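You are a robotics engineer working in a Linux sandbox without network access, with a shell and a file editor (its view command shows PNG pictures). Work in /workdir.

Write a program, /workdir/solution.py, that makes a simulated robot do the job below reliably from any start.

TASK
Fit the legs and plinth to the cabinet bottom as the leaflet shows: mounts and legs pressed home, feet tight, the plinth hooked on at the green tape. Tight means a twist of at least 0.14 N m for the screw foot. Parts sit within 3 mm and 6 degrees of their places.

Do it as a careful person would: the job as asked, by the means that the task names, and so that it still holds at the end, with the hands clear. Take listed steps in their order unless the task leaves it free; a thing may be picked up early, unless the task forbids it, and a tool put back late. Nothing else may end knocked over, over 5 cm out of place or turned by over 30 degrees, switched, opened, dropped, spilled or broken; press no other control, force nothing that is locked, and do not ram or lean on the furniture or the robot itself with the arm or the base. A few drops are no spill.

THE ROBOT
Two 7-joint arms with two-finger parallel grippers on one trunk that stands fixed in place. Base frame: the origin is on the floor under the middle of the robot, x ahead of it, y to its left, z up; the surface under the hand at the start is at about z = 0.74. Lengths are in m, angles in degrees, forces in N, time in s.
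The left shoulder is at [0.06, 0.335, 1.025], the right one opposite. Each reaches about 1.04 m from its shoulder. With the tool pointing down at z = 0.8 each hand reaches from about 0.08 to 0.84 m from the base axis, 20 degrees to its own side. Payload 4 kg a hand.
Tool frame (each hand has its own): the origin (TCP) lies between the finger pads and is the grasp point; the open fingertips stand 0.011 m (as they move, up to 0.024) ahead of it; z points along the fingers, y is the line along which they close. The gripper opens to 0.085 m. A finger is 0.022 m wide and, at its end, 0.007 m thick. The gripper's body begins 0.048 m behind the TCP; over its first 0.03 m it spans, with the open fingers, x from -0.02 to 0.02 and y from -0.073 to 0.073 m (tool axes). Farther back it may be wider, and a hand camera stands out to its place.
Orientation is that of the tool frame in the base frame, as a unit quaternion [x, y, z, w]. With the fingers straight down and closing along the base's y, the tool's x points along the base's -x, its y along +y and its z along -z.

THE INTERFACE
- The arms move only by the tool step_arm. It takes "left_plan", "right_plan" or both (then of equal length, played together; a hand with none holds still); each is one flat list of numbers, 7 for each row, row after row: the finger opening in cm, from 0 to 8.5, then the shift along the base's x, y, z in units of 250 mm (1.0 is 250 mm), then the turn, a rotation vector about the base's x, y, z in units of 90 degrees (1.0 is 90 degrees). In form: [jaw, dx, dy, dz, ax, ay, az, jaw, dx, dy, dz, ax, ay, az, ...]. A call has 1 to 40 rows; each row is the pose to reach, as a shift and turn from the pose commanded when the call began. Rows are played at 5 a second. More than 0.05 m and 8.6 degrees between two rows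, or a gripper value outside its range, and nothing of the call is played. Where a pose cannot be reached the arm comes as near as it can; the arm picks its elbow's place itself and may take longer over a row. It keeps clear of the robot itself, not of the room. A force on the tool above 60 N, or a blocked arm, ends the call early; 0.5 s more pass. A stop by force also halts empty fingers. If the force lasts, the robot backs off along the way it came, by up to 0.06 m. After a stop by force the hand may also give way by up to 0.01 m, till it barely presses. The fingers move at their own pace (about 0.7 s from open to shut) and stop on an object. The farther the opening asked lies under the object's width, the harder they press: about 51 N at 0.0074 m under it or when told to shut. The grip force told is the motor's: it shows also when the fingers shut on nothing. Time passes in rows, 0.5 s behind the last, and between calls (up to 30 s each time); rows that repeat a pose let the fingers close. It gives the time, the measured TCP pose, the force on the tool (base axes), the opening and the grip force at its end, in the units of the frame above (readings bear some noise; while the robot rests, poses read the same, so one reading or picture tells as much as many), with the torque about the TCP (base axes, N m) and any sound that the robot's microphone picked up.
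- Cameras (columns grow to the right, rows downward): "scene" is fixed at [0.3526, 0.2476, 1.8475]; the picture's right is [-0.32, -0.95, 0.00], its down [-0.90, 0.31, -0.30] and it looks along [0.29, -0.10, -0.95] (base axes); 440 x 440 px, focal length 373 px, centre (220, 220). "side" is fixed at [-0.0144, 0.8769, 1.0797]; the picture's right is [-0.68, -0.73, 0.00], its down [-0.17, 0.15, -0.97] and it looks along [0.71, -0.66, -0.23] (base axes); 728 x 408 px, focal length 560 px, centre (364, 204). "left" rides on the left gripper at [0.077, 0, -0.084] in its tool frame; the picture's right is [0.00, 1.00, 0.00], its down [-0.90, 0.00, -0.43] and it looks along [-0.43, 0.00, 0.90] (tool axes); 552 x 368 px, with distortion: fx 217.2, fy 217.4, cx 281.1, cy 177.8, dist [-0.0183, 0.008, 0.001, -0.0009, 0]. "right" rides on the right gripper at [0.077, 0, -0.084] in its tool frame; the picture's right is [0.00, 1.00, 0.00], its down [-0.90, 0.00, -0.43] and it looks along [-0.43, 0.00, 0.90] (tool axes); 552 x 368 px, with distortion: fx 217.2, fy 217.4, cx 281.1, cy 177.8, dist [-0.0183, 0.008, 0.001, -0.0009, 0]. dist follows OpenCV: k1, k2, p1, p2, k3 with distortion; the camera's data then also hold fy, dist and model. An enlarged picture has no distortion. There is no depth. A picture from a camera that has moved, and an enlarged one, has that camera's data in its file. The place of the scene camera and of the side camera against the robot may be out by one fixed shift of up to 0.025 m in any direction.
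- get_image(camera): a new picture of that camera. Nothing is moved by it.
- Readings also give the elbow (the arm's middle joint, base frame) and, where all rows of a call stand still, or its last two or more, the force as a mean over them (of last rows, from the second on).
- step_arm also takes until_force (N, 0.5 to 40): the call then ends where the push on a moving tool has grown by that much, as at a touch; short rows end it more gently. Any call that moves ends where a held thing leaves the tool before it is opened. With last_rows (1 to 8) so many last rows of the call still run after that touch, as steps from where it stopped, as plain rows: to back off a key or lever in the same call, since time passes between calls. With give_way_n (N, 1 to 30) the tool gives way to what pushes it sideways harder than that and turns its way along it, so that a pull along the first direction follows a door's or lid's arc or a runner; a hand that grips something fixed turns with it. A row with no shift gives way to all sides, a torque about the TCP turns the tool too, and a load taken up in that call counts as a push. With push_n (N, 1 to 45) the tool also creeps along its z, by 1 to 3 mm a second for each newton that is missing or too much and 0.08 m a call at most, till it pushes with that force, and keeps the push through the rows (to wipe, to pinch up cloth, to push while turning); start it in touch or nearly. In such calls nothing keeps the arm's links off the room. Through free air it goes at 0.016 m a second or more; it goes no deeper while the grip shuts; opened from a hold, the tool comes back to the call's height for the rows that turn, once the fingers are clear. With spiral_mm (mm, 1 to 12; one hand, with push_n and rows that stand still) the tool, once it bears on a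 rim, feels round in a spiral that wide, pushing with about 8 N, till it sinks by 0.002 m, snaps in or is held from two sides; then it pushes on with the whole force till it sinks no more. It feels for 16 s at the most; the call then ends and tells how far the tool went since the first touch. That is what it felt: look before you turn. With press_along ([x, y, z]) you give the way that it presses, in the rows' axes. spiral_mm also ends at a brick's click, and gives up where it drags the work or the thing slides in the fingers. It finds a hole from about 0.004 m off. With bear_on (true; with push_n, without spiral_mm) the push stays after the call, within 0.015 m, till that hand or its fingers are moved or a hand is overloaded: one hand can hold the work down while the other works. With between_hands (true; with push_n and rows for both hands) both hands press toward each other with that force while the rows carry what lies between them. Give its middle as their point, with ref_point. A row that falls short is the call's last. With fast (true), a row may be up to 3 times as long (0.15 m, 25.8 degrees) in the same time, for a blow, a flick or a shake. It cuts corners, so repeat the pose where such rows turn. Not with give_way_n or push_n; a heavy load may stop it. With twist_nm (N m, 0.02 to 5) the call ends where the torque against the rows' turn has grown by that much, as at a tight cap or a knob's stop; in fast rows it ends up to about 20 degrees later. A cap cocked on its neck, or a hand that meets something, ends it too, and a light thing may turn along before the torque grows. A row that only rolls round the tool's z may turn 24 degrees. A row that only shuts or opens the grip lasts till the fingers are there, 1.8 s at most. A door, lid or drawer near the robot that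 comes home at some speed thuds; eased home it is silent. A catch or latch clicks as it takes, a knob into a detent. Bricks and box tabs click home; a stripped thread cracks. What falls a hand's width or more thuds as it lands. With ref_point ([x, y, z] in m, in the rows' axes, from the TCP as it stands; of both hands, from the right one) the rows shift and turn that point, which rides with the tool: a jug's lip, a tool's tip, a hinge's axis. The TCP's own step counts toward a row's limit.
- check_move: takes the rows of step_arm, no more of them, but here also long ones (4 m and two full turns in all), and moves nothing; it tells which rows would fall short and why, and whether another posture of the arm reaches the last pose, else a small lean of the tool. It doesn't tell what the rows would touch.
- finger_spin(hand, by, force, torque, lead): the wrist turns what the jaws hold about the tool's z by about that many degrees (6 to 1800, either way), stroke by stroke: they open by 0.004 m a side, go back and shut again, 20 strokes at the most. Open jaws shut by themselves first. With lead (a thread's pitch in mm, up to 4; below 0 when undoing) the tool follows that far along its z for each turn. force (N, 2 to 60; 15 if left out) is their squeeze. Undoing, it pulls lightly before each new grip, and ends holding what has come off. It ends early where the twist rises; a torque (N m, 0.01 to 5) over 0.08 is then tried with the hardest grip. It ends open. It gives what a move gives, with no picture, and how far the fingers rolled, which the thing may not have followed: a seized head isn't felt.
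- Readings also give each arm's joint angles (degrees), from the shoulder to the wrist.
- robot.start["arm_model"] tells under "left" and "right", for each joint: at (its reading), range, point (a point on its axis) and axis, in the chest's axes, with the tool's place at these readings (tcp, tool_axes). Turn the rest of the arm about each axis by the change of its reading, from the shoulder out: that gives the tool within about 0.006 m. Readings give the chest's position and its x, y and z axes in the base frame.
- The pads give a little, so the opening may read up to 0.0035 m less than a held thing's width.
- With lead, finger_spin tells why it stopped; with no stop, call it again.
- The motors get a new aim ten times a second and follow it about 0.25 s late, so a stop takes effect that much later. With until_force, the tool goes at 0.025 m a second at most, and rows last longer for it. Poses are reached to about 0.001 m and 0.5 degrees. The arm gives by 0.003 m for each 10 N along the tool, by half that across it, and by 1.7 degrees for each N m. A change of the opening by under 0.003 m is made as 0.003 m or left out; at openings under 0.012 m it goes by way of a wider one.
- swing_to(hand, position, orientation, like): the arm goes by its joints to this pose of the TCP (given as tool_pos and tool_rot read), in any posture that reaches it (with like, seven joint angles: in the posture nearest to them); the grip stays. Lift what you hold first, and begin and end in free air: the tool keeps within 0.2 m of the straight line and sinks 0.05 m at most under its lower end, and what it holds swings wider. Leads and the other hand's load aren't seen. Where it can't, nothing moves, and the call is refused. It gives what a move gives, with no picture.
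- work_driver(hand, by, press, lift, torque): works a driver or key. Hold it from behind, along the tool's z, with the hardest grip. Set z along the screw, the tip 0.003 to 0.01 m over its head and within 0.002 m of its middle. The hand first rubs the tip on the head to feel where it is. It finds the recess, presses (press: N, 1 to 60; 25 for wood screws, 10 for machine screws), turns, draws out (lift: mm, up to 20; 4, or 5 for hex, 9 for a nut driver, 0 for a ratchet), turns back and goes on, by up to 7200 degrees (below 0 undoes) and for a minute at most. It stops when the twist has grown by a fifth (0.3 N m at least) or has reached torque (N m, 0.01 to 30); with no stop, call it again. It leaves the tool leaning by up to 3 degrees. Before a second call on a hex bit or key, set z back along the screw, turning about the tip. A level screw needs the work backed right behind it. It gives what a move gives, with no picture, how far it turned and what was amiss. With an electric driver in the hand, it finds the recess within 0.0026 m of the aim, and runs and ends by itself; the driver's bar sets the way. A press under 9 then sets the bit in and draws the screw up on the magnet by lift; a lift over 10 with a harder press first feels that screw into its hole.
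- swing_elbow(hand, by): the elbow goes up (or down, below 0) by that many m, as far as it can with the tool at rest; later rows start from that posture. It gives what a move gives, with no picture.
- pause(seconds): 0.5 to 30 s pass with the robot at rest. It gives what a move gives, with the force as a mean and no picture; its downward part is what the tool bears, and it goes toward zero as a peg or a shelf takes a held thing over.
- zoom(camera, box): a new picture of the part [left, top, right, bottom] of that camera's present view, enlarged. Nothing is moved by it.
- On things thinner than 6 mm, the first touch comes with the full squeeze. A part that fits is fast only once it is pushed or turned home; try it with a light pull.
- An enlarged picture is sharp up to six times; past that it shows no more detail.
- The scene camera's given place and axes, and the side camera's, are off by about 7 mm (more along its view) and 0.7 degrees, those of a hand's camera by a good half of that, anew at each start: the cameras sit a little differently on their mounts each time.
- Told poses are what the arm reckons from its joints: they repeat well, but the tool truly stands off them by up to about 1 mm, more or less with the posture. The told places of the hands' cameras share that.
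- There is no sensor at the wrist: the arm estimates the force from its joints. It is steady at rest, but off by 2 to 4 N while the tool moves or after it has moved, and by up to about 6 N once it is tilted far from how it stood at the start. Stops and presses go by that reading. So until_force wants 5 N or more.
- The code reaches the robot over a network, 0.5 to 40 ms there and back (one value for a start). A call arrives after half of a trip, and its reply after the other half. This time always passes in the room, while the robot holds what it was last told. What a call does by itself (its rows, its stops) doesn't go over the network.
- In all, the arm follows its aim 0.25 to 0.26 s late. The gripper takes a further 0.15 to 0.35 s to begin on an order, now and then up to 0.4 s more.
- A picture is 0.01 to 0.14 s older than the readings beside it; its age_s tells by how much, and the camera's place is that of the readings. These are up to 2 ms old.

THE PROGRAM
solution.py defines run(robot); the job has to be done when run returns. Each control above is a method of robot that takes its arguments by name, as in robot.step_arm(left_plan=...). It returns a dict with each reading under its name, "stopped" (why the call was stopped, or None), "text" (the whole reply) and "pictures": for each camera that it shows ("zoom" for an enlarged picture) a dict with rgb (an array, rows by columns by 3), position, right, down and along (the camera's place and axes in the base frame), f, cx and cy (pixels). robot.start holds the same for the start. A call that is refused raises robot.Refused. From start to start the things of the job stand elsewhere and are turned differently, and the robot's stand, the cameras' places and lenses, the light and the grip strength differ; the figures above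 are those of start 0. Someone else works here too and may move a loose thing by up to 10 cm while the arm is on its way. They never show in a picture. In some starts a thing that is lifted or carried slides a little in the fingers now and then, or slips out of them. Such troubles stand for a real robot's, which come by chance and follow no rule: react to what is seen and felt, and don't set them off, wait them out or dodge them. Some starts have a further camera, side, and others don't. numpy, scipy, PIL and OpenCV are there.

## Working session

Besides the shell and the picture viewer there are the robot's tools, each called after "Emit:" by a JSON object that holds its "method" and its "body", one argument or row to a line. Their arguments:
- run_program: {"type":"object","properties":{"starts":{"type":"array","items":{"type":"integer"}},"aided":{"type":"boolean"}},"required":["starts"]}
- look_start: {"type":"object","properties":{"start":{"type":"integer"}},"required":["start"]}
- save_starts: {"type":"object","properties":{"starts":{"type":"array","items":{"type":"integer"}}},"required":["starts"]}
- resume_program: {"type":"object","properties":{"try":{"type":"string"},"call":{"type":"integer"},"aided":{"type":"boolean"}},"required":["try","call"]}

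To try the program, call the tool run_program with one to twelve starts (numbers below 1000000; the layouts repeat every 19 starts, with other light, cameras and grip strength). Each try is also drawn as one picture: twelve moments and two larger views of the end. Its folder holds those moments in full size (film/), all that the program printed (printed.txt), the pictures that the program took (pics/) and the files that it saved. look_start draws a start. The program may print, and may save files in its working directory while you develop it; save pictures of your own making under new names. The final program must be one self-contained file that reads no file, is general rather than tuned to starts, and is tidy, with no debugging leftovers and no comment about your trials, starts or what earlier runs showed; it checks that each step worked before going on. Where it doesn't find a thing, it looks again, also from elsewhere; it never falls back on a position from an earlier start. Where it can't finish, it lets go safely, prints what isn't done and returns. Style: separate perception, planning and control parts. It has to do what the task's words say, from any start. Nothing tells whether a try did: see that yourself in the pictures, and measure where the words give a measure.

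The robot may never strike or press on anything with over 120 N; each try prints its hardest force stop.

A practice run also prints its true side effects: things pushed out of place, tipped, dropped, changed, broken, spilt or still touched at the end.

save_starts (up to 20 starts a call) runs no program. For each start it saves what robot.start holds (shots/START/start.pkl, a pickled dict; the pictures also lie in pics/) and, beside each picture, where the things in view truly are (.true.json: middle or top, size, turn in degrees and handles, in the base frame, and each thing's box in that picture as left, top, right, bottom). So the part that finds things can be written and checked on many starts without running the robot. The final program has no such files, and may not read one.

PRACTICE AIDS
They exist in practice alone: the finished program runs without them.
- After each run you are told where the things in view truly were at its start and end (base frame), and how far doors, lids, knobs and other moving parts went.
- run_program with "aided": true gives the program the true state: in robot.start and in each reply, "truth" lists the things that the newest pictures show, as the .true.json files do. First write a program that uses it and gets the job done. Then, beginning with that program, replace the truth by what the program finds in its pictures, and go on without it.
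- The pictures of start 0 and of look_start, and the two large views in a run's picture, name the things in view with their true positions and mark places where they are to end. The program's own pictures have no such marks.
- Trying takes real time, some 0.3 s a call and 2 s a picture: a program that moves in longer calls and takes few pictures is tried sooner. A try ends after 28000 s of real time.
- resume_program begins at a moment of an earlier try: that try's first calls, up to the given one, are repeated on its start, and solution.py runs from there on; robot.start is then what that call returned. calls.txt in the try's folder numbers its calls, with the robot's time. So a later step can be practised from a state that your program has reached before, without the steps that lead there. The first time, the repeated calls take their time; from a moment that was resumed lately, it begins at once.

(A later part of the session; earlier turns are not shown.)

```bash
cd /workdir && wc -l src/*.py && cat src/70_job.py
```

```text
    25 src/00_head.py
    93 src/10_geometry.py
   195 src/15_parts.py
   154 src/20_camera.py
   140 src/25_outline.py
   337 src/30_finding.py
   121 src/35_bench.py
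   108 src/40_kinematics.py
   339 src/45_planner.py
   225 src/60_control.py
   462 src/70_job.py
  2199 total
# ======================================================================================
# Job
# ======================================================================================

STEPS = ((MOUNT, (1, 3, 0, 2)), (LEG, (1, 3, 0, 2)), (CLIP, (1, 0)), (FOOT, (1, 3, 0, 2)), (PLINTH, (0,)))
HOLE_NAMES = ("near hole at the tape", "far hole at the tape", "near hole away from the tape", "far hole away from the tape")
ATTEMPTS = 8
TIGHT, FIRM = 0.27, 0.48


class Workplace:
    """The hands, the cameras and what they know; finding, taking and putting down parts."""

    def __init__(self, robot):
        readings = dict(robot.start)
        self.hands = [Hand(robot, name, readings) for name in ("left", "right")]
        self.arms = [hand.arm for hand in self.hands]
        self.scene = Camera(robot, "scene")
        self.bench, self.overlooked = None, 0

    def use(self, index):
        """One hand, once the other is out of its way."""
        self.hands[1 - index].park(self.bench)
        return self.hands[index]

    def park(self):
        for hand in self.hands:
            hand.park(self.bench)

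    def calibrate(self):
        """Find the panel, and correct all three cameras on its holes."""
        self.park()
        view = self.scene.overview()
        self.bench = Bench(find_panel(view, TABLE_HEIGHT - PANEL.low[2]))
        self.bench.survey(view)
        panel = blend(self.calibrate_hand(0), self.calibrate_hand(1), [0.5])[0]
        self.park()
        view = self.scene.overview()
        if offset(find_panel(view, self.bench.panel[2, 3]), self.bench.panel)[0] > 0.002:
            raise Trouble("the panel moved while the cameras were calibrated")
        self.scene.correction = calibrate([view], panel, (0.02, 0.5), (0.0002, 0.05))[0]
        self.bench = Bench(panel)

    def calibrate_hand(self, index):
        """Correct one hand's camera on the holes and its own fingertips; returns the panel's pose as it sees it."""
        hand, bench, views, tips = self.use(index), self.bench, [], []
        far, near = plan_calibration(bench, hand.arm)
        hand.open_to(WIDE_OPEN)
        for tool in far:
            with contextlib.suppress(Trouble):
                hand.travel(bench, tool)
                views.append(hand.view(apply(bench.panel, HOLES), 0.045))
        hand.camera.correction, panel = calibrate(views, bench.panel, (0.004, 0.5), (0.02, 2))
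        for tool in itertools.takewhile(lambda tool: not tips, near):
            with contextlib.suppress(Trouble):
                hand.travel(bench, tool)
                tips = fingertip_landmarks(hand.view(apply(hand.pose, np.vstack(pad_pieces(hand.width))), 0.012), hand.width)
        hand.camera.correction, panel = calibrate(views, panel, (0.004, 0.5), (0.02, 2), tips)
        return panel

    def survey(self, wanted):
        """Look over the table; the hands search for what the scene camera does not show, and go round what has strayed."""
        self.park()
        bench = self.bench
        earlier = [part for part in bench.loose if not part.circled]
        bench.survey(self.scene.overview())
        lacking = not any(part.kind is wanted and not bench.doubted(part) for part in bench.loose)
        if lacking or bench.missing(*KINDS) > self.overlooked:
            for spot in search_spots(bench, camera_pose(self.scene.first)[:3, 3]):
                if not bench.missing(MOUNT, LEG, CLIP, FOOT):
                    break
                for hand in itertools.islice(self.looks(spot, 0.3), 1):
                    view = hand.view(spot + circle(0.16, 0))
                    bench.hide_known(view)
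                    bench.gather(view)
            self.overlooked = bench.missing(*KINDS)
        for part in [part for part in bench.loose if part.kind in COLOUR and not part.circled and not bench.doubted(part)]:
            if earlier and not any(map(part.is_like, earlier)):
                self.look_round(part)

    def looks(self, point, distance, across=0 * UP):
        """Bring a hand's camera to one place after another from which it sees a point, and yield that hand."""
        for index, tool in itertools.islice(plan_looks(self.bench, self.arms, point, distance, across), 5):
            hand = self.use(index)
            hand.open_to(WIDE_OPEN)
            try:
                hand.travel(self.bench, tool)
            except Trouble:
                continue
            yield hand

    def close_view(self, hand, part):
        view = hand.view(part.vertices, 0.025)
        hide_others(view, self.bench.parts(without=part), part, 0)
        return view

    def look_round(self, part):
        """Measure a part that may lie in any attitude from several sides; False if it is not made out."""
        views = [self.close_view(hand, part) for hand in itertools.islice(self.looks(part.middle, 0.22), 3)]
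        found = find_tumbled(views, part, self.bench.panel) if len(views) > 1 else None
        if found:
            part.pose, part.circled, part.studied = found.pose, True, False
        return found is not None

    def locate(self, hand, part):
        """Measure a loose part anew from where the hand is; False if it lies so oddly that the hand went round it."""
        view = self.close_view(hand, part)
        found = refind(view, part, self.bench.panel)
        filled = match(view, part.kind, part.pose)[0] if part.kind in COLOUR else 0
        if not found and part.circled and filled > 0.85:
            return True
        odd = (not found or found.support < 0.9 and not part.circled) and filled > 0.3
        if odd and self.look_round(part):
            return False
        if not found:
            self.bench.forget(part)
            raise Trouble(f"the {part.kind.name} is not where it was")
        part.studied &= found.is_like(part)
        part.pose, part.circled = found.pose, part.circled or odd
        return not odd

    def study(self, part):
        """Look closely at the plinth's ends, or at a leg to turn its pose so that z points to the threaded end."""
        if part.kind is PLINTH:
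            for hand in itertools.islice(self.looks(apply(part.pose, BOARD.high[2] * UP), 0.3), 1):
                self.locate(hand, part)
        elif part.kind is LEG:
            part.pose = self.read_leg(part)
        part.studied = True

    def read_leg(self, leg):
        for hand in self.looks(leg.middle, 0.2, leg.pose[:3, 2]):
            if not self.locate(hand, leg):
                continue
            ways, clarity = (leg.pose, reversed_leg(leg.pose)), []
            for pose in ways:
                view = hand.view(apply(pose, circle(0.016, LEG.solids[0].top - THREAD_LENGTH)), 0.012)
                hide_parts(view, [part for part in self.bench.parts(without=leg) if screens(part, view, leg)])
                clarity.append(seam_clarity(view, pose))
            if max(clarity) > max(4.5, 2 * min(clarity)):
                return ways[np.argmax(clarity)]
        raise Trouble("the leg's threaded end is not made out")

    def fetch(self, part, goal):
        """Get a part into a hand in a grasp that suits its goal, putting it down in between if need be."""
        for _ in range(7):
            if not part.studied:
                self.study(part)
            try:
                move = plan_move(self.bench, self.arms, part, goal)
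            except Trouble:
                self.drag(part)
                raise
            hand = self.approach(move)
            if self.take(hand, part, move):
                if move.final:
                    return hand
                part = self.put_down(hand, move.destination)
        raise Trouble(f"no grasp of the {part.kind.name} suits its place")

    def drag(self, part):
        """Draw a part that cannot be taken where it lies toward free room, under the shut fingers."""
        bench, shift = self.bench, plan_drag(self.bench, part)
        if shift is not None:
            top = np.append(part.middle[:2], part.vertices[:, 2].max())
            index, tool = plan_press(self.arms, top, 0, bench.things(part), shift)
            hand = self.use(index)
            hand.open_to(0)
            hand.travel(bench, shifted(tool, 0.03 * UP), [tool, shifted(tool, shift)])
            hand.feel(shifted(tool, -0.025 * UP), 6, 0.003)
            hand.wipe(shift)
            hand.move(shifted(hand.pose, 0.05 * UP), step=0.012)

    def approach(self, move):
        """Bring the open hand of a move near to where it is to grip."""
        hand = self.use(move.arm)
        hand.open_to(move.width + jaw_play(self.bench, move.pick[None], move.width)[0])
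        hand.travel(self.bench, backed(move.pick, STANDOFF), [move.pick, shifted(move.pick, 0.05 * UP)])
        return hand

    def take(self, hand, part, move):
        """Look at a part from close by, grip and lift it; False if it lies so that the move must be planned anew."""
        believed = part.pose
        if not self.locate(hand, part):
            return False
        if not part.studied:
            self.find_panel_again()
            return False
        pick = part.pose @ inverse(believed) @ move.pick
        cost = reaching(hand.arm, pick[None], 0.04, crowding(self.bench, pick[None], move.width, part))[0]
        if cost > move.cost + 1 and not np.all(np.less(offset(pick, move.pick), (0.001, 1))):
            return False
        self.grip(hand, part, pick, move.width)
        hand.move(shifted(hand.pose, 0.04 * UP), step=0.012)
        return True

    def grip(self, hand, part, pick, width):
        hand.close_in(pick)
        hand.grip(width)
        self.bench.loose.remove(part)
        hand.load = Load(part.kind, inverse(hand.pose) @ part.pose, width, part.pose)

    def check_load(self, hand):
        """See how the part sits in the fingers, as it may have slid; if it hangs lower, the hand rises by as much."""
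        load, believed = hand.load, hand.held
        view = hand.view(believed.vertices)
        hide_others(view, self.bench.parts(), believed, 0.001)
        grasp = find_held(view, load.kind, load.grasp)
        if grasp is not None:
            load.grasp = grasp
        sag = believed.vertices[:, 2].min() - hand.held.vertices[:, 2].min()
        if sag > 0.008:
            hand.move(shifted(hand.pose, sag * UP), step=0.012)

    def sight(self, hand, hole):
        """Correct the panel's place on a close view of one hole or what stands in it; False if that is not seen."""
        view = hand.view(self.bench.station(hole), 0.025)
        hide_parts(view, [hand.held] if hand.load else [])
        return self.bench.sight(view, hole)

    def find_panel_again(self):
        self.park()
        self.bench.panel = find_panel(self.scene.overview(), self.bench.panel[2, 3], [self.bench.panel])

    def inspect(self, kind, hole):
        """See how a part sits that should be on the panel; if it is not seen and can have come off, it counts as lost."""
        bench = self.bench
        aim = apply(bench.seat(kind, hole), SLOT if kind is CLIP else kind.vertices[:, 2].max() * UP)
        for hand in itertools.islice(self.looks(aim, 0.27), 3):
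            self.sight(hand, hole)
            target = Part(kind, bench.seat(kind, hole))
            view = hand.view(target.vertices, 0.035)
            others = [bench.part_at(*place) for place in bench.fitted if place != (kind, hole)]
            hide_others(view, bench.loose + [part for part in others if kind is not CLIP or part.kind is not MOUNT], target, 0.001)
            pose = find_seated(view, kind, target.pose)
            if pose is not None:
                return bench.record(kind, hole, pose)
        if kind is not CLIP or (FOOT, hole) not in bench.fitted:
            del bench.fitted[kind, hole]
        raise Trouble(f"the {kind.name} is not seen on its place")

    def let_go(self, hand):
        width = hand.load.width
        hand.open_to(width + max(jaw_play(self.bench, hand.pose[None], width)[0], min(JAW_PLAYS)))
        hand.move(backed(hand.pose, STANDOFF), step=0.012)

    def put_down(self, hand, destination):
        """Set the load down until it is felt to bear; returns it as a loose part."""
        load = hand.load
        tool = plan_release(self.bench, hand.arm, load, destination, 0.04)[1]
        destination = tool @ load.grasp
        hand.travel(self.bench, shifted(tool, 0.04 * UP), [tool, backed(tool, STANDOFF)])
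        self.check_load(hand)
        tool = destination @ inverse(load.grasp)
        hand.move(shifted(tool, 0.03 * UP), shifted(tool, 0.01 * UP), step=0.012)
        hand.feel(shifted(tool, -0.003 * UP), 6, 0.0015)
        self.bench.loose.append(Part(load.kind, settled(load.kind, destination), studied=True))
        self.let_go(hand)
        return self.bench.loose[-1]

    def recover(self):
        """After a trouble: put down what is held and draw back."""
        for hand in self.hands:
            with contextlib.suppress(Trouble):
                if hand.holds():
                    self.set_aside(hand)
            with contextlib.suppress(Trouble):
                if hand.holds():
                    hand.feel(shifted(hand.pose, -0.19 * UP), 6)
            if not hand.is_at(hand.home):
                with contextlib.suppress(Trouble):
                    hand.open_to(max(hand.jaw, hand.width + min(JAW_PLAYS)))
                    hand.feel(backed(hand.pose, 0.05), 15)

    def set_aside(self, hand):
        load = hand.load
        places = staging_poses(self.bench, Part(load.kind, load.origin)) + [load.origin]
        costs = [plan_release(self.bench, hand.arm, load, place, 0.04)[0] for place in places]
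        if np.isfinite(min(costs)):
            self.put_down(hand, places[np.argmin(costs)])


class Assembly(Workplace):
    """The steps of the leaflet."""

    def fit(self, kind, hole, attempt):
        """Bring one part to its hole and make it fast; a further attempt goes on from where the last one got."""
        if (kind, hole) in self.bench.fitted:
            self.find_panel_again()
            self.inspect(kind, hole)
        elif self.put_on(kind, hole, attempt):
            return
        {MOUNT: self.press_home, LEG: self.press_home, CLIP: self.set_right, FOOT: self.screw_tight,
         PLINTH: self.set_right}[kind](kind, hole)

    def put_on(self, kind, hole, attempt):
        """Fetch a part and leave it in its place; returns whether it was heard to snap home there."""
        bench = self.bench
        self.survey(kind)
        if kind is PLINTH and attempt < ATTEMPTS - 2:
            for place in [place for place in bench.fitted if place[0] is CLIP]:
                self.set_right(*place)
        parts = rank_parts(bench, self.arms, kind, bench.seat(kind, hole))
        if not parts:
            raise Trouble(f"no {kind.name} is found")
        hand = self.fetch(parts[attempt // 2 % len(parts)], bench.seat(kind, hole))
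        try:
            self.hook_on(hand, hole) if kind is PLINTH else self.enter(hand, hole)
            if kind in (MOUNT, LEG) and not hand.snapped:
                hand.press()
        except Trouble:
            if not hand.holds() and np.hypot(*(hand.held.pose - bench.seat(kind, hole))[:2, 3]) < 0.025:
                bench.record(kind, hole)
            raise
        bench.record(kind, hole, shifted(bench.seat(kind, hole), (kind is FOOT) * THREAD_TURNS * THREAD_PITCH * UP))
        snapped = hand.snapped and kind in (MOUNT, LEG)
        self.let_go(hand)
        return snapped

    def line_up(self, hand, hole):
        """Look at the load and at its place from close by; returns the tool pose that would seat it."""
        bench, load = self.bench, hand.load
        entry = ENTRY[load.kind] * UP
        for again in (True, False):
            cost, tool = plan_release(bench, hand.arm, load, bench.seat(load.kind, hole), entry[2] + 0.01)
            if not np.isfinite(cost):
                raise Trouble(f"the {load.kind.name} cannot be fitted as it is held")
            seat = inverse(bench.panel) @ tool @ load.grasp
            hover = plan_hover(bench, hand.arm, load, tool, bench.station(hole), hole)
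            hand.travel(bench, hover, [shifted(tool, entry + 0.025 * UP), tool, backed(tool, STANDOFF)])
            self.check_load(hand)
            if self.sight(hand, hole) or not again:
                return bench.panel @ seat @ inverse(load.grasp)
            self.find_panel_again()

    def enter(self, hand, hole):
        """Feel the load into its hole, or onto its leg, as far as it goes with a light push."""
        kind = hand.load.kind
        for radius in (3, 5, 5):
            tool = self.line_up(hand, hole)
            above, mouth = (shifted(tool, (ENTRY[kind] + height) * UP) for height in (0.025, 0.005))
            hand.move(above, mouth, step=0.012)
            height, goal = np.inf, tool[2, 3] + ENTERED[kind]
            while hand.pose[2, 3] < height - 0.003:
                height = hand.pose[2, 3]
                hand.feel(shifted(hand.pose, (goal - 0.005 - height) * UP), 7, 0.003)
                if hand.pose[2, 3] > goal and not hand.snapped:
                    hand.seek(radius)
                if hand.pose[2, 3] < goal or hand.snapped:
                    return
            hand.move(shifted(hand.pose, (above[2, 3] - hand.pose[2, 3]) * UP), step=0.008)
        raise Trouble(f"the {kind.name} does not go on")

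    def hook_on(self, hand, hole):
        """Lower the plinth's tongues into the clips' slots."""
        for _ in range(2):
            tool = self.line_up(hand, hole)
            outward, mouth = -self.bench.panel[:3, 1], shifted(tool, (ENTRY[PLINTH] + 0.008) * UP)
            hand.move(shifted(mouth, 0.012 * outward + 0.02 * UP), shifted(mouth, 0.012 * outward), step=0.012)
            for shift in (0, 0.0015, -0.0015, 0.003, -0.003):
                hand.feel(shifted(mouth, shift * outward), 8, 0.003)
                hand.feel(shifted(tool, shift * outward - 0.004 * UP), 8, 0.002)
                if hand.pose[2, 3] < tool[2, 3] + ENTERED[PLINTH]:
                    return
                hand.move(shifted(mouth, shift * outward), step=0.008)
            hand.move(shifted(mouth, 0.03 * outward), step=0.008)
        raise Trouble("the plinth's tongues do not find the slots")

    def press_home(self, kind, hole):
        """Press on top of a mount or leg with the fingertips, until it snaps or is felt to be down."""
        opening, top = {MOUNT: 0.031, LEG: 0.012}[kind], kind.vertices[:, 2].max()
        index, tool = plan_press(self.arms, apply(self.bench.seat(kind, hole), top * UP), opening, self.bench.things(but_hole=hole))
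        hand = self.use(index)
        hand.open_to(opening)
        hand.travel(self.bench, shifted(tool, 0.04 * UP), [tool])
        if hand.feel(shifted(tool, -0.006 * UP), 7, 0.003) > 0.001:
            hand.press()
        height = hand.pose[2, 3] - tool[2, 3]
        hand.move(shifted(tool, 0.05 * UP), step=0.012)
        if not hand.snapped and not -0.004 < height < 0.0015:
            raise Trouble(f"the {kind.name} does not go home")
        self.bench.record(kind, hole)

    def set_right(self, kind, hole):
        """See that a clip's slot faces outward, or that the plinth stands in its place; if not, correct it."""
        bench = self.bench
        for _ in range(6):
            self.inspect(kind, hole)
            part, seat = bench.part_at(kind, hole), bench.seat(kind, hole)
            shift, angle = (part.pose - seat)[:3, 3], offset(part.pose, seat)[1]
            if angle < 4.5 and np.hypot(*shift[:2]) < 0.002 and shift[2] < 0.004:
                return
            goal = blend(part.pose, seat, [40 / max(angle, 40)])[0]
            with bench.loosened(kind, hole) as part:
                move = plan_move(bench, self.arms, part, goal, direct=True)
                hand = self.approach(move)
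                self.grip(hand, part, move.pick, move.width)
                hand.feel(shifted(goal @ inverse(hand.load.grasp), 0.0005 * UP), 12, 0.001)
                self.let_go(hand)
        raise Trouble(f"the {kind.name} does not stay in its place")

    def screw_tight(self, kind, hole):
        """Turn a foot clockwise, stroke by stroke, until the twist stops it again and again at the same angle.

        If some of the thread should still be left then, a last short stroke is made with more twist.
        """
        bench, width = self.bench, kind.holds[0].width
        for index, tools in plan_strokes(bench, self.arms, hole)[:4]:
            hand = self.use(index)
            hand.open_to(width + max(JAW_PLAYS))
            with contextlib.suppress(Trouble):
                hand.travel(bench, backed(tools[0], STANDOFF), tools[::3])
                break
        else:
            raise Trouble("the foot cannot be reached to turn it")
        tools = inverse(bench.part_at(kind, hole).pose) @ tools
        self.sight(hand, hole)
        foot, panel, stalls = bench.part_at(kind, hole).pose, bench.panel, []
        left = (foot[2, 3] - bench.seat(kind, hole)[2, 3]) / THREAD_PITCH * 360
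        hand.close_in(foot @ tools[0])
        for _ in range(60):
            angle, stopped = hand.twist(foot @ tools, width, TIGHT, max(left, 0) + 14)
            foot, left = shifted(foot, -angle / 360 * THREAD_PITCH * UP), left - angle
            stalls = stalls[-2:] + [angle] if stopped else []
            tight = len(stalls) == 3 and sum(stalls) < 5
            if tight or left < -25:
                break
        if tight and left > 3:
            hand.twist(foot @ tools, width, FIRM, min(left, 14) + 2)
        hand.move(backed(hand.pose, STANDOFF), step=0.012)
        if not tight:
            self.find_panel_again()
            if offset(bench.panel, panel)[1] < 8:
                raise Trouble("the foot does not get tight")
        bench.record(kind, hole)

    def persist(self, step):
        """Try a step again, after a fresh look, as long as there is hope."""
        for attempt in range(ATTEMPTS):
            try:
                return step(attempt)
            except Trouble as trouble:
                print(f"Trouble: {trouble}.")
                self.recover()
        raise Trouble("it does not work out")

    def work(self):
        todo = [(kind, hole) for kind, holes in STEPS for hole in holes]
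        try:
            self.persist(lambda attempt: self.calibrate())
            while todo:
                self.persist(functools.partial(self.fit, *todo[0]))
                todo.pop(0)
        except Trouble:
            print("Not done: " + "; ".join(kind.name if kind is PLINTH else f"{kind.name} at the {HOLE_NAMES[hole]}"
                                           for kind, hole in todo))
        with contextlib.suppress(Trouble):
            self.park()


def run(robot):
    Assembly(robot).work()
```

```bash
cd /workdir && cat lg.sh; cat exp/trace.py; W=200 ./lg.sh 029_start81 815 930
```

```text
#!/bin/bash
# lg.sh run from to : compact log between call numbers
awk -v a=${2:-0} -v b=${3:-99999} '{n=substr($0,2,4)+0; if(n>=a&&n<=b) print}' /workdir/runs/$1/log.txt | sed -e 's/the commanded pose is now the measured one//; s/(left hand)//; s/(right hand)//; s/step_ //; s/ hand would fall short: row [0-9, ]*//; s/(1 is at the shoulder)//; s/  */ /g' | cut -c1-${W:-210}
# ---------------- development tracing ----------------
import pickle, time, traceback, os
np.set_printoptions(precision=1,suppress=True,linewidth=220)
_print=print
def print(*a): TR.log('!!',*a); _print(f'[{TR.calls}]',*a)
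class TR:
    job=None; robot=None; n=0; calls=0; truth=[]; last=None; depth=0; clock=0
    @staticmethod
    def log(*a):
        with open('log.txt','a') as f: _print(f'[{TR.calls:4d} {TR.clock:6.1f}]',*a,file=f)
class Spy:
    def __init__(s,robot): s._r=robot; s.start=robot.start; s.Refused=robot.Refused
    def __getattr__(s,name):
        f=getattr(s._r,name)
        def g(**k):
            TR.calls+=1
            r=f(**k); TR.clock=r.get('clock',TR.clock)
            if r.get('truth') and name=='zoom': TR.truth=r['truth']
            if name=='step_arm' and 'truth' in r and r['truth']: TR.truth=r['truth']
            if name=='zoom': TR.last=r['pictures']['zoom']
            if name=='check_move':
                if 'fall short' in r['text']: TR.log('   check:',r['text'][:170].replace('\n',' '))
                return r
            h=k.get('hand') or ('left' if 'left_plan' in k else 'right')
            if name!='zoom':
                with open('joints.txt','a') as jf: _print(TR.calls,f'{TR.clock:.1f}',name,h[0],len(k.get(h+'_plan',()))//7,np.array(r[h+'_tool_pos'])*1e3,r[h+'_tool_rot'],r[h+'_joint angles'],r[h+'_width'],r[h+'_wrist_force'],r[h+'_ft_torque'],' '.join(l for l in r['text'].split('\n') if not l.startswith(('left_','right_','chest','clock')))[:200],file=jf)
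            heard=[l for l in r['text'].split('\n') if l.startswith('heard') or 'went since' in l]
            opts={a:b for a,b in k.items() if 'plan' not in a and a not in('press_along','position','orientation','like')}
            if name!='zoom' and (r['stopped'] or heard or name!='step_arm' or 'push_n' in k or 'out of reach' in r['text']) and not (name=='swing_to' and not r['stopped']):
                TR.log('  ',name[:5],h[0],opts,np.array(r[h+'_tool_pos'])*1e3,'F',r[h+'_wrist_force'],'M',r[h+'_ft_torque'],'w',r[h+'_width'],'|',(r['stopped'] or '')[8:130],'|',' '.join(heard),('SHORT',r[h+'_joint angles']) if 'out of reach' in r['text'] else '')
            return r
        return g
NAMES={'mount':'leg mount','leg':'cabinet leg','foot':'screw foot','clip':'plinth clip','plinth':'plinth board'}
def versus(kind,pose):
    T=[t for t in TR.truth if t['name']==NAMES[kind.name]]
    if not T: return ''
    c=apply(pose,kind.middle+{CLIP:[0.0098,0,0],PLINTH:[0,0.005,0]}.get(kind,[0,0,0]))
    t=min(T,key=lambda t:np.linalg.norm(np.array(t['centre'])-c))
    ax=pose[:3,2]; yaw=heading(pose[:3,0]) if kind is CLIP else heading(pose[:3,0])-90 if kind is PLINTH else heading(ax)
    return f"err {(c-t['centre'])*1e3} tilt {angle_between(ax,UP):.1f}/{t.get('tilt')} yaw {yaw:.1f}/{t.get('yaw')}"
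def shot(tag,view,shapes):
    im=np.clip(view.colours,0,255).astype(np.uint8).copy(); im[view.hidden>0,1]=np.maximum(im[view.hidden>0,1],80)
    for (pieces,pose),col in zip(shapes,itertools.chain([(255,255,0),(255,0,0)] if len(shapes)==2 else [],itertools.repeat((255,0,0)))):
        if pose is None: continue
        for p in np.clip(view.project(apply(pose,outline(view,pieces,pose,200)[0])),-9,9999): cv2.circle(im,(int(round(p[0])),int(round(p[1]))),0,col,-1)
    cv2.imwrite(f'v{TR.calls:04d}_{tag}.jpg',im[...,::-1],[cv2.IMWRITE_JPEG_QUALITY,92])
def keep(tag,view,**k):
    d=dict(k,rgb=np.clip(view.colours,0,255).astype(np.uint8),hidden=np.packbits(view.hidden>0),pose=view.pose,told=view.told,focal=view.focal,centre=view.centre,truth=TR.truth)
    pickle.dump(d,open(f'k{TR.calls:04d}_{tag}.pkl','wb'))
def wrap(owner,name,after=None,before=None):
    f=owner[name] if isinstance(owner,dict) else getattr(owner,name)
    def g(*a,**k):
        c=before(*a,**k) if before else None
        r=f(*a,**k)
        if after: after(r,c,*a,**k)
        return r
    if isinstance(owner,dict): owner[name]=g
    else: setattr(owner,name,g)
G=globals()
def a_refind(r,c,view,part,panel):
    TR.log(' refind',part.kind.name,None if r is None else f'sup {r.support:.2f} moved {(r.middle-part.middle)*1e3} '+versus(part.kind,r.pose))
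    shot('refind',view,[(part.kind.pieces,part.pose),(part.kind.pieces,r and r.pose)]); keep('refind',view,kind=part.kind.name,believed=part.pose,panel=panel)
wrap(G,'refind',a_refind)
def a_held(r,c,view,kind,grasp):
    tool=view.told@inverse(CAMERA_IN_TOOL)
    TR.log(' held',kind.name,None if r is None else f'shift {(apply(r,kind.middle)-apply(grasp,kind.middle))*1e3} turn {rotation_vector(r[:3,:3]@grasp[:3,:3].T)} '+versus(kind,tool@r),'| before',versus(kind,tool@grasp))
    shot('held',view,[(kind.pieces,tool@grasp),(kind.pieces,None if r is None else tool@r)]); keep('held',view,kind=kind.name,believed=grasp)
wrap(G,'find_held',a_held)
def a_sight(r,c,b,view,hole):
    TR.log(' sight',hole,r,(b.panel[:3,3]-c[:3,3])*1e3,panel_err(b.panel))
    pieces=[apply(b.fitted[k,hole],p) for k in (MOUNT,LEG,FOOT) if (k,hole) in b.fitted for p in k.pieces] or [HOLES[hole]+circle(HOLE_RADIUS,0)]
    shot('sight',view,[(pieces,c),(pieces,b.panel if r else None)]); keep('sight',view,pieces=pieces,believed=c,hole=hole)
wrap(Bench,'sight',a_sight,lambda b,view,hole:b.panel)
def panel_err(P):
    T=[t for t in TR.truth if 'panel' in t['name']]
    return f"panel err {(P[:3,3]-[0,0,0.009]-T[0]['centre'])*1e3} yaw {heading(P[:3,0]):.2f}/{T[0]['yaw']+90}" if T else f'panel {P[:3,3]*1e3} {heading(P[:3,0]):.2f}'
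def a_survey(r,c,b,view):
    TR.log('survey',panel_err(b.panel),'loose',' '.join(p.kind.name[0] for p in b.loose),'missing',[b.missing(k) for k in KINDS],'leaflet',b.leaflet is not None,'rack',b.rack is not None)
    view.hidden[:]=0
    shot('survey',view,[(p.kind.pieces,p.pose) for p in b.parts()]+[([LEAFLET_FACE],b.leaflet)]+[([PANEL_TOP],b.panel)]*3)
wrap(Bench,'survey',a_survey,lambda b,view:keep('survey',view,state=bstate(b)) if len(b.fitted)%3==0 else None)
def a_gather(r,c,b,view,*a):
    if view.width<700: TR.log(' search',[p.kind.name+' '+versus(p.kind,p.pose) for p in b.loose[c:]]); shot('search',view,[(p.kind.pieces,p.pose) for p in b.loose[c:]]+[([PANEL_TOP],None)]*3)
wrap(Bench,'gather',a_gather,lambda b,view,*a:(view.width<700 and keep('search',view,state=bstate(b),table=b.table.span),len(b.loose))[1])
wrap(G,'seam_clarity',lambda r,c,view,pose:(TR.log(f' seam {r:.1f}',versus(LEG,pose)),shot('seam',view,[(LEG.pieces,pose)])))
wrap(G,'plan_move',lambda m,c,b,arms,part,goal,**k:TR.log(' plan',part.kind.name,part.middle*1e3,'LR'[m.arm],f'cost {m.cost:.1f} lean {angle_between(m.pick[:3,2],-UP):.0f} w {m.width} final {m.final} cpu {time.process_time()-c:.1f}'),lambda *a,**k:time.process_time())
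wrap(G,'calibrate',lambda r,c,views,panel,*a:TR.log(' calib',len(views),r[0][:3,3]*1e3,rotation_vector(r[0][:3,:3])*10,len(a[2]) if len(a)>2 else '',panel_err(r[1])))
def foot_yaw(h):
    T=[t for t in TR.truth if t['name']=='screw foot']; P=[t for t in TR.truth if t['name']=='cabinet leg']
    if not T: return None
    near=lambda T:min(T,key=lambda t:np.linalg.norm(np.array(t['centre'])[:2]-h.pose[:2,3]))
    t=near(T); return t['yaw']-(near(P)['yaw'] if P else 0),t['centre'][2]
def a_twist(r,c,h,s,w,t,left):
    left-=14
    y=foot_yaw(h); txt=''
    if y and c:
        d=wrapped(c[0]-y[0]-r[0])+r[0]; TR.spun+=d; txt=f'true {d:.0f} total {TR.spun:.0f} z {y[1]}'
    if r[1] or left<130: TR.log(f'   twisted {r[0]:.1f} of {left:.0f}',r[1],txt,'FIRM'*(t>.3))
wrap(Hand,'twist',a_twist,lambda h,*a:foot_yaw(h))
wrap(Assembly,'screw_tight',before=lambda *a:setattr(TR,'spun',0))
def a_seated(r,c,view,kind,seat):
    TR.log(' seated',kind.name,None if r is None else f'off {(r[:3,3]-seat[:3,3])*1e3} turn {rotation_vector(r[:3,:3]@seat[:3,:3].T)[2]:.1f} '+versus(kind,r))
    shot('seated',view,[(kind.pieces,seat),(kind.pieces,r)]); keep('seated',view,kind=kind.name,believed=seat)
wrap(G,'find_seated',a_seated)
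def bstate(b): return dict(panel=b.panel,fitted={(k.name,h):v for (k,h),v in b.fitted.items()},loose=[(p.kind.name,p.pose) for p in b.loose],rack=b.rack,stand=b.stand,leaflet=b.leaflet,doubts=b.doubts)
def state(job):
    return dict(bstate(job.bench),cams=[(c.first|{'rgb':np.zeros(np.shape(c.first['rgb'])[:2]+(0,))},c.correction,c.balance) for c in (job.hands[0].camera,job.hands[1].camera,job.scene)],calls=TR.calls,overlooked=job.overlooked)
def b_fit(job,kind,hole,attempt):
    TR.log(f'=== {kind.name} {hole} attempt {attempt}'); pickle.dump(state(job),open(f'state{TR.calls:04d}.pkl','wb'))
wrap(Assembly,'fit',before=b_fit)
def travel(h,b,end,onward=(),f=Hand.travel):
    try: f(h,b,end,onward)
    except Trouble:
        pickle.dump(dict(state=bstate(b),hand=h.name,joints=h.joints,pose=h.pose,end=end,onward=list(onward),spheres=h.spheres()),open(f'k{TR.calls:04d}_travel.pkl','wb')); raise
Hand.travel=travel
RESUME=None; STOP_AFTER=None
def run(robot):
    global STEPS
    spy=Spy(robot); K={k.name:k for k in KINDS}
    if STOP_AFTER is not None: STEPS=STEPS[:STOP_AFTER]
    if RESUME:
        import base64
        s=pickle.loads(base64.b64decode(RESUME)); TR.calls=s['calls']
        G['colour_balance']=lambda p:None
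        spy.start=dict(robot.start,pictures={n:c[0] for n,c in zip(('left','right','scene'),s['cams'])})
    job=TR.job=Assembly(spy)
    if RESUME:
        for c,(_,c.correction,c.balance) in zip((job.hands[0].camera,job.hands[1].camera,job.scene),s['cams']): pass
        b=job.bench=Bench(s['panel']); b.fitted={(K[k],h):v for (k,h),v in s['fitted'].items()}; b.loose=[Part(K[k],p) for k,p in s['loose']]
        b.rack,b.stand,b.leaflet,b.doubts,job.overlooked=s['rack'],s['stand'],s['leaflet'],s['doubts'],s['overlooked']
        job.calibrate=lambda:None
        for h in job.hands: h.jaw=min(h.width,0.085)
        STEPS=[(k,[h for h in hs if (k,h) not in b.fitted]) for k,hs in STEPS]
    try: job.work()
    except Exception: print(traceback.format_exc())
    TR.log('END')
    if TR.truth and job.bench:
        job.scene.picture(job.scene.size/2,1); T=[t for t in TR.truth if 'panel' in t['name']][0]
        P=frame([*T['centre'][:2],.758],turn(UP,T['yaw']+90))
        M=np.array([t['centre'] for t in TR.truth if t['name'] in('leg mount','cabinet leg')]).reshape(-1,3); H=apply(P,HOLES); num=den=0
        for m in M:
            i=np.linalg.norm((H-m)[:,:2],axis=1).argmin()
            if np.linalg.norm((H[i]-m)[:2])<.008: a=(H[i]-P[:3,3])[:2]; b=(m-P[:3,3])[:2]; num+=a[0]*b[1]-a[1]*b[0]; den+=a@b
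        if den: P=turned(P,turn(UP,np.degrees(num/den)),P[:3,3])
        TR.log('FINAL panel',P[:3,3]*1e3,f'{heading(P[:3,0]):.2f}')
        for (k,h) in job.bench.fitted: TR.log('FINAL',k.name,h,versus(k,P@frame(HOLES[h])@SEATS[k]))
def a_tumbled(r,c,views,part,panel):
    TR.log(' TUMBLED',part.kind.name,len(views),None if r is None else f'sup {r.support:.2f} moved {(r.middle-part.middle)*1e3} '+versus(part.kind,r.pose),f'cpu {time.process_time()-c:.1f}')
    for i,view in enumerate(views):
        shot(f'tumbled{i}',view,[(part.kind.pieces,part.pose),(part.kind.pieces,r and r.pose)]); keep(f'tumbled{i}',view,kind=part.kind.name,believed=part.pose,panel=panel)
wrap(G,'find_tumbled',a_tumbled,lambda *a:time.process_time())
[ 821 1366.3] survey panel err [ 0.3 0.1 -0.4] yaw -0.34/0.0 loose p f missing [0, 0, 0, 0, 0] leaflet True rack True
[ 821 1366.3] plan foot [ 768.4 -185.7 756. ] R cost 0.4 lean 30 w 0.0564 final True cpu 0.4
[ 826 1375.0] refind foot sup 1.20 moved [-0.1 -0.3 -0.1] err [ 0.3 -0. -0.1] tilt 0.0/0 yaw 7.5/-64.0
[ 832 1383.1] r {} [ 767. -186.7 945.3] F [-0.2, -4.1, -0.6] M [0.57, -0.06, 0.15] w 0.0467 | in row 5 : the held thing left the tool; | 
[ 832 1383.1] !! Trouble: the foot slipped out of the fingers.
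[ 834 1387.0] === foot 2 attempt 1
[ 842 1393.5] survey panel err [ 0.3 0.1 -0.4] yaw -0.34/0.0 loose p f missing [0, 0, 0, 0, 0] leaflet True rack True
[ 858 1416.7] TUMBLED foot 3 sup 1.00 moved [ -1.1 -10.4 0.8] err [ 0.6 -0.6 0.7] tilt 179.5/180 yaw 143.3/-34.0 cpu 1.9
[ 858 1416.7] plan foot [ 720.6 -240.6 756.7] L cost 4.5 lean 45 w 0.041 final False cpu 3.4
[ 867 1442.8] refind foot None
[ 887 1478.2] TUMBLED foot 3 sup 1.03 moved [ 0.3 0. -0.3] err [ 0.9 -0.6 0.4] tilt 179.5/180 yaw 124.7/-34.0 cpu 2.2
[ 887 1478.2] plan foot [ 720.9 -240.6 756.4] L cost 4.5 lean 45 w 0.041 final False cpu 3.7
[ 896 1504.4] refind foot None
[ 916 1539.8] TUMBLED foot 3 sup 1.00 moved [-0.2 -0. 0.2] err [ 0.7 -0.6 0.6] tilt 179.3/180 yaw 124.2/-34.0 cpu 1.9
[ 916 1539.8] plan foot [ 720.7 -240.6 756.6] L cost 4.5 lean 44 w 0.041 final False cpu 3.4
[ 925 1567.0] refind foot None
```

```bash
cd /workdir && cat src/00_head.py src/10_geometry.py src/15_parts.py
```

```text
"""Fit mounts, legs, clips, feet and the plinth to the cabinet bottom, in the leaflet's order.

Layout of this file:
    geometry     poses (4 x 4 matrices, base frame) and the shapes of parts and gripper
    perception   pictures -> camera calibration, panel, poses of loose and held parts
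    planning     reach, clearance, choice of grasps, regrasps and paths
    control      one hand's moves, presses and turns
    job          the leaflet's steps, each checked before the next

Lengths are in metres, forces in newtons, angles in degrees unless a name says otherwise.
"""
import contextlib
import functools
import itertools
from dataclasses import dataclass

import cv2
import numpy as np
from scipy.ndimage import gaussian_filter1d
from scipy.optimize import least_squares
from scipy.spatial.transform import Rotation


class Trouble(Exception):
    """A step did not work out; the job may look again and retry it."""
# ======================================================================================
# Geometry
# ======================================================================================

X, Y, UP = np.eye(3)


def unit(v):
    v = np.asarray(v, float)
    return v / np.maximum(np.linalg.norm(v, axis=-1, keepdims=True), 1e-12)


def turn(axis, degrees):
    """Rotation matrix about an axis; an array of angles gives a stack of them."""
    return Rotation.from_rotvec(np.radians(degrees)[..., None] * unit(axis)).as_matrix()


def frame(position=(0, 0, 0), rotation=np.eye(3)):
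    position, rotation = np.asarray(position, float), np.asarray(rotation, float)
    pose = np.zeros(np.broadcast_shapes(position.shape[:-1], rotation.shape[:-2]) + (4, 4))
    pose[..., :3, :3], pose[..., :3, 3], pose[..., 3, 3] = rotation, position, 1
    return pose


def inverse(pose):
    back = np.swapaxes(pose[..., :3, :3], -1, -2)
    return frame(-(back @ pose[..., :3, 3:])[..., 0], back)


def apply(pose, points):
    """Points (n x 3) carried by a pose, or by each pose of a stack."""
    points = np.asarray(points, float)
    if points.ndim == 1:
        return pose[..., :3, :3] @ points + pose[..., :3, 3]
    return points @ np.swapaxes(pose[..., :3, :3], -1, -2) + pose[..., None, :3, 3]


def shifted(pose, shift):
    return frame(pose[..., :3, 3] + shift, pose[..., :3, :3])


def turned(pose, rotation, centre):
    """The pose turned about a point of the base frame."""
    return frame(centre - rotation @ centre, rotation) @ pose


def nudge(vector):
    """Pose from a shift and a rotation vector in radians."""
    return frame(vector[:3], Rotation.from_rotvec(vector[3:]).as_matrix())


def rotation_vector(rotation):
    return Rotation.from_matrix(rotation).as_rotvec(degrees=True)


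def angle_between(a, b):
    return np.degrees(np.arccos(np.clip(np.sum(unit(a) * unit(b), axis=-1), -1, 1)))


def offset(a, b):
    """Distance and angle between two poses."""
    return np.linalg.norm(a[:3, 3] - b[:3, 3]), np.linalg.norm(rotation_vector(a[:3, :3] @ b[:3, :3].T))


def alignment(a, b):
    """The least rotation that takes direction a to direction b."""
    return Rotation.align_vectors([b], [a])[0].as_matrix()


def heading(direction):
    return np.degrees(np.arctan2(direction[..., 1], direction[..., 0]))


def wrapped(degrees):
    return (degrees + 180) % 360 - 180


def blend(start, end, fractions):
    """Poses on the straight way from one pose to another."""
    fractions = np.asarray(fractions, float)[:, None]
    spin = rotation_vector(end[:3, :3] @ start[:3, :3].T)
    rotations = Rotation.from_rotvec(fractions * spin, degrees=True).as_matrix() @ start[:3, :3]
    return frame(start[:3, 3] + fractions * (end[:3, 3] - start[:3, 3]), rotations)


def circle(radius, z, count=48):
    angles = np.linspace(0, 2 * np.pi, count, endpoint=False)
    return np.column_stack([radius * np.cos(angles), radius * np.sin(angles), np.full(count, z)])


def hull_of(points):
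    """Indices of the corners of the convex hull of plane points, anticlockwise."""
    return cv2.convexHull(points.astype(np.float32), returnPoints=False)[:, 0]
class Cylinder:
    """An upright cylinder on the z axis, with its rims bevelled."""

    def __init__(self, radius, bottom, top, bevel=0.0):
        self.radius, self.bottom, self.top = radius, bottom, top
        self.vertices = np.vstack([circle(radius - bevel, bottom), circle(radius, bottom + bevel),
                                   circle(radius, top - bevel), circle(radius - bevel, top)])
        levels = np.linspace(bottom, top, int((top - bottom) / 0.015) + 2)
        self.skin = np.vstack([circle(radius, z, 12) for z in levels])

    def distance(self, points):
        side = np.hypot(points[..., 0], points[..., 1]) - self.radius
        end = np.maximum(self.bottom - points[..., 2], points[..., 2] - self.top)
        return np.hypot(np.maximum(side, 0), np.maximum(end, 0)) + np.minimum(np.maximum(side, end), 0)


class Box:
    """A box along the axes, from one corner to the opposite one."""

    def __init__(self, low, high, spacing=0.02):
        self.low, self.high = np.minimum(low, high), np.maximum(low, high)
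        self.vertices = np.array(list(itertools.product(*zip(self.low, self.high))))
        ticks = [np.linspace(a, b, int((b - a) / spacing) + 2) for a, b in zip(self.low, self.high)]
        grid = np.array(list(itertools.product(*ticks)))
        self.skin = grid[self.distance(grid) > -1e-9]

    def distance(self, points):
        beyond = np.maximum(self.low - points, points - self.high)
        return np.linalg.norm(np.maximum(beyond, 0), axis=-1) + np.minimum(beyond.max(axis=-1), 0)


class Level:
    """A level rectangle along the base's axes; span holds its least and greatest x and y."""

    def __init__(self, span, height):
        self.span, self.height = np.array(span), height

    def holds(self, points, border=0):
        return np.all((points[..., :2] > self.span[:, 0] + border) & (points[..., :2] < self.span[:, 1] - border), axis=-1)


@dataclass(frozen=True)
class Hold:
    """Where a part can be pinched: on a line parallel to its z axis, between two heights."""
    width: float
    heights: tuple
    stations: tuple
    spins: tuple = (0,)
    centre: float = 0.0


class Kind:
    """A kind of part. Its own z axis points up once it is fitted.

    rests are the rotations in which it can lie, those in which it is laid out first;
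    symmetries are the rotations about its middle that leave it as it is.
    """

    def __init__(self, name, count, solids, holds, rests, laid_out, symmetries, pieces=None):
        self.name, self.count, self.solids, self.holds = name, count, solids, holds
        self.rests, self.laid_out = rests, rests[:laid_out]
        self.pieces = pieces or [solid.vertices for solid in solids]
        self.vertices = np.vstack([solid.vertices for solid in solids])
        self.skin = np.vstack([solid.skin for solid in solids])
        self.middle = UP * (self.vertices[:, 2].min() + self.vertices[:, 2].max()) / 2
        self.symmetries = turned(np.eye(4), symmetries, self.middle)
        self.round = len(symmetries) > 2

    def distance(self, points):
        return np.min([solid.distance(points) for solid in self.solids], axis=0)

    def resting(self, rotation, spot):
        """The pose in which it lies so turned with its middle over a spot on a level surface."""
        middle, lowest = rotation @ self.middle, (self.vertices @ rotation[2]).min()
        return frame(spot - [middle[0], middle[1], lowest], rotation)


@dataclass(eq=False)
class Part:
    kind: Kind
    pose: np.ndarray
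    support: float = 1.0
    studied: bool = False
    circled: bool = False

    @property
    def middle(self):
        return apply(self.pose, self.kind.middle)

    @property
    def vertices(self):
        return apply(self.pose, self.kind.vertices)

    def is_like(self, other):
        return self.kind is other.kind and np.linalg.norm(self.middle - other.middle) < 0.015


@dataclass
class Load:
    """A part in the fingers: its pose in the tool frame, its width there and where it was taken from."""
    kind: Kind
    grasp: np.ndarray
    width: float
    origin: np.ndarray


def tilts(*degrees):
    return [turn(Y, angle) for angle in degrees]


SPINS = turn(UP, np.arange(0, 360, 15))
MOUNT = Kind("mount", 4, [Cylinder(0.0075, -0.012, 0.001, 0.0015), Cylinder(0.029, 0, 0.005, 0.001),
                          Cylinder(0.0205, 0.004, 0.0275, 0.0007)],
             [Hold(0.041, (0.005, 0.0275), (0.012, 0.018)), Hold(0.058, (0, 0.005), (0.0025,))], tilts(0, 28, 110, 180), 2, SPINS)
LEG = Kind("leg", 4, [Cylinder(0.016, 0, 0.12, 0.0011)],
           [Hold(0.032, (0, 0.12), (0.06, 0.08, 0.095))], tilts(90, 0), 2, SPINS)
FOOT = Kind("foot", 4, [Cylinder(0.0205, 0, 0.022, 0.0007), Cylinder(0.0282, 0.021, 0.0327, 0.0007)],
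            [Hold(0.0564, (0.021, 0.033), (0.027,)), Hold(0.041, (0, 0.021), (0.009,))], tilts(0, 70, 90, 180), 1, SPINS)
CLIP = Kind("clip", 2, [Cylinder(0.0204, 0, 0.0137), Box([0.018, -0.008, 0], [0.028, 0.008, 0.0137]),
                        Box([0.0265, -0.0139, 0], [0.04, 0.0139, 0.0137])],
            [Hold(0.0408, (0, 0.014), (0.009, 0.014), (-30, -15, 0, 15, 30)),
             Hold(0.0604, (0, 0.014), (0.009, 0.014), (90,), 0.0098)],
            [np.eye(3), turn(Y, 9.6) @ turn(X, 90)], 1, turn(X, np.array([0, 180])))
BOARD = Box([-0.13, -0.008, 0], [0.13, 0.008, 0.125])
HOOKS = [Box([x - 0.008, 0.008, 0.025], [x + 0.008, 0.018, 0.058]) for x in (-0.085, 0.085)]
PLINTH = Kind("plinth", 1, [BOARD, *HOOKS], [Hold(0.016, (0, 0.125), (0.105,), (0, 180))], [np.eye(3)], 1,
              np.eye(3)[None], pieces=[BOARD.vertices[BOARD.vertices[:, 2] > 0]])
KINDS = (MOUNT, LEG, CLIP, FOOT, PLINTH)

TABLE_HEIGHT = 0.74
WORK_AREA = Level([(0.3, 1.15), (-0.62, 0.98)], TABLE_HEIGHT)
PANEL = Box([-0.132, -0.22, -0.018], [0.132, 0.22, 0])
TABLE = Box([-2, -2, -0.1], [2, 2, -0.018], spacing=4)
PANEL_TOP = PANEL.vertices[PANEL.vertices[:, 2] == 0]
HOLES = np.array([[-0.085, -0.155, 0], [0.085, -0.155, 0], [-0.085, 0.155, 0], [0.085, 0.155, 0]])
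HOLE_RADIUS = 0.0077
RACK = Box([-0.162, -0.026, -0.016], [0.162, 0.026, 0])
RACK_PITCH = 0.086
PLINTH_STAND = Box([-0.1, -0.032, -0.006], [0.1, 0.032, 0.012])
LEAFLET, LEAFLET_LEAN = Box([0, -0.215, 0], [0.1, 0.215, 0.305]), 31
LEAFLET_FACE = LEAFLET.vertices[LEAFLET.vertices[:, 0] == 0]
SLOT = np.array([0.03325, 0, 0.0137])
SLOT_CORNERS = SLOT + [[0.0067, -0.0139, 0], [0.0067, 0.0139, 0]]
TONGUE_OFFSET = 0.0165
THREAD_LENGTH, THREAD_PITCH, THREAD_TURNS = 0.0195, 0.003, 3

# Where each kind sits over its hole, how far above that it first meets what takes it, and at what height it is surely in.
SEATS = {MOUNT: frame(), LEG: frame(0.005 * UP), CLIP: frame(0.028 * UP, turn(UP, -90)), FOOT: frame(0.105 * UP),
         PLINTH: frame([-HOLES[0][0], -SLOT[0] - TONGUE_OFFSET, 0])}
ENTRY = {MOUNT: 0.012, LEG: 0.023, CLIP: 0.097, FOOT: 0.02, PLINTH: 0.017}
ENTERED = {MOUNT: 0.007, LEG: 0.0125, CLIP: 0.003, FOOT: 0.012, PLINTH: 0.005}


def fingertip(opening):
    """How far the fingertips stand ahead of the TCP at this opening."""
    return np.sqrt(0.0572 ** 2 - (opening / 2 - 0.006) ** 2) - 0.0329


def prism(section, half_width):
    """Corners of a (y, z) section drawn out along x."""
    return np.array([[x, y, z] for x in (-half_width, half_width) for y, z in section])


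def pad_pieces(opening):
    """The two finger pads with their rounded tips, in the tool frame."""
    tip, arc = fingertip(opening), np.linspace(0, np.pi / 2, 6)
    edge = [(0.006 + 0.0049 * np.cos(a), tip - 0.0049 * (1 - np.sin(a))) for a in arc] + [(0.0109, tip - 0.0375)]
    pad = np.array([[side * x, opening / 2 + y, z] for x, z in edge for side in (-1, 1) for y in (0.0001, 0.0066)])
    return [pad, pad * [1, -1, 1]]


def linkage_pieces(opening):
    """What carries the pads: their backs, the links and the palm, in the tool frame."""
    y, z = opening / 2, fingertip(opening)
    crank_y, crank_z = 0.062 + 0.11 * opening, -0.058 - 0.3 * opening
    back = prism([(y + 0.006, z - 0.006), (y + 0.014, z - 0.009), (y + 0.014, z - 0.04), (y + 0.006, z - 0.04)], 0.008)
    knuckle = prism([(y, z - 0.037), (y + 0.014, z - 0.036), (y + 0.032, z - 0.045), (y + 0.032, z - 0.056),
                     (y, z - 0.05)], 0.015)
    links = prism([(y - 0.001, z - 0.048), (y + 0.032, z - 0.054), (crank_y, crank_z), (crank_y, crank_z - 0.014),
                   (0.04, -0.1), (0.006, -0.088)], 0.02)
    palm = prism([(-0.02, -0.048), (0.02, -0.048), (0.04, -0.085), (0.04, -0.1), (-0.04, -0.1), (-0.04, -0.085)], 0.02)
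    return [piece * [1, side, 1] for piece in (back, knuckle, links) for side in (-1, 1)] + [palm]


def hand_spheres(opening):
    """Spheres (x, y, z, radius in the tool frame) that fill the gripper, its camera and the wrist."""
    y, z = opening / 2, fingertip(opening)
    half = [[x, y + 0.004, z - back, 0.005] for x in (-0.006, 0.006) for back in (0.005, 0.018, 0.031)]
    half += [[0, y + 0.008, z - back, 0.007] for back in (0.013, 0.03)]
    half += [[x, across, depth, 0.006] for x in (-0.014, 0.014) for across, depth in ((0.012, -0.054), (y + 0.005, z - 0.054))]
    half += [[0, y + 0.017, z - 0.051, 0.016], [0, 0.044 + 0.11 * opening, -0.066 - 0.3 * opening, 0.021],
             [0, 0.015, -0.07, 0.022], [0.055, 0.025, -0.158, 0.03]]
    middle = [[-0.042, 0, -0.097, 0.021], [0.082, 0, -0.098, 0.023], [0.055, 0, -0.115, 0.018], [0, 0, -0.1, 0.041]]
    middle += [[0, 0, depth, 0.048] for depth in (-0.14, -0.19, -0.25, -0.31)]
    return np.vstack([half, np.array(half) * [1, -1, 1, 1], middle])
```

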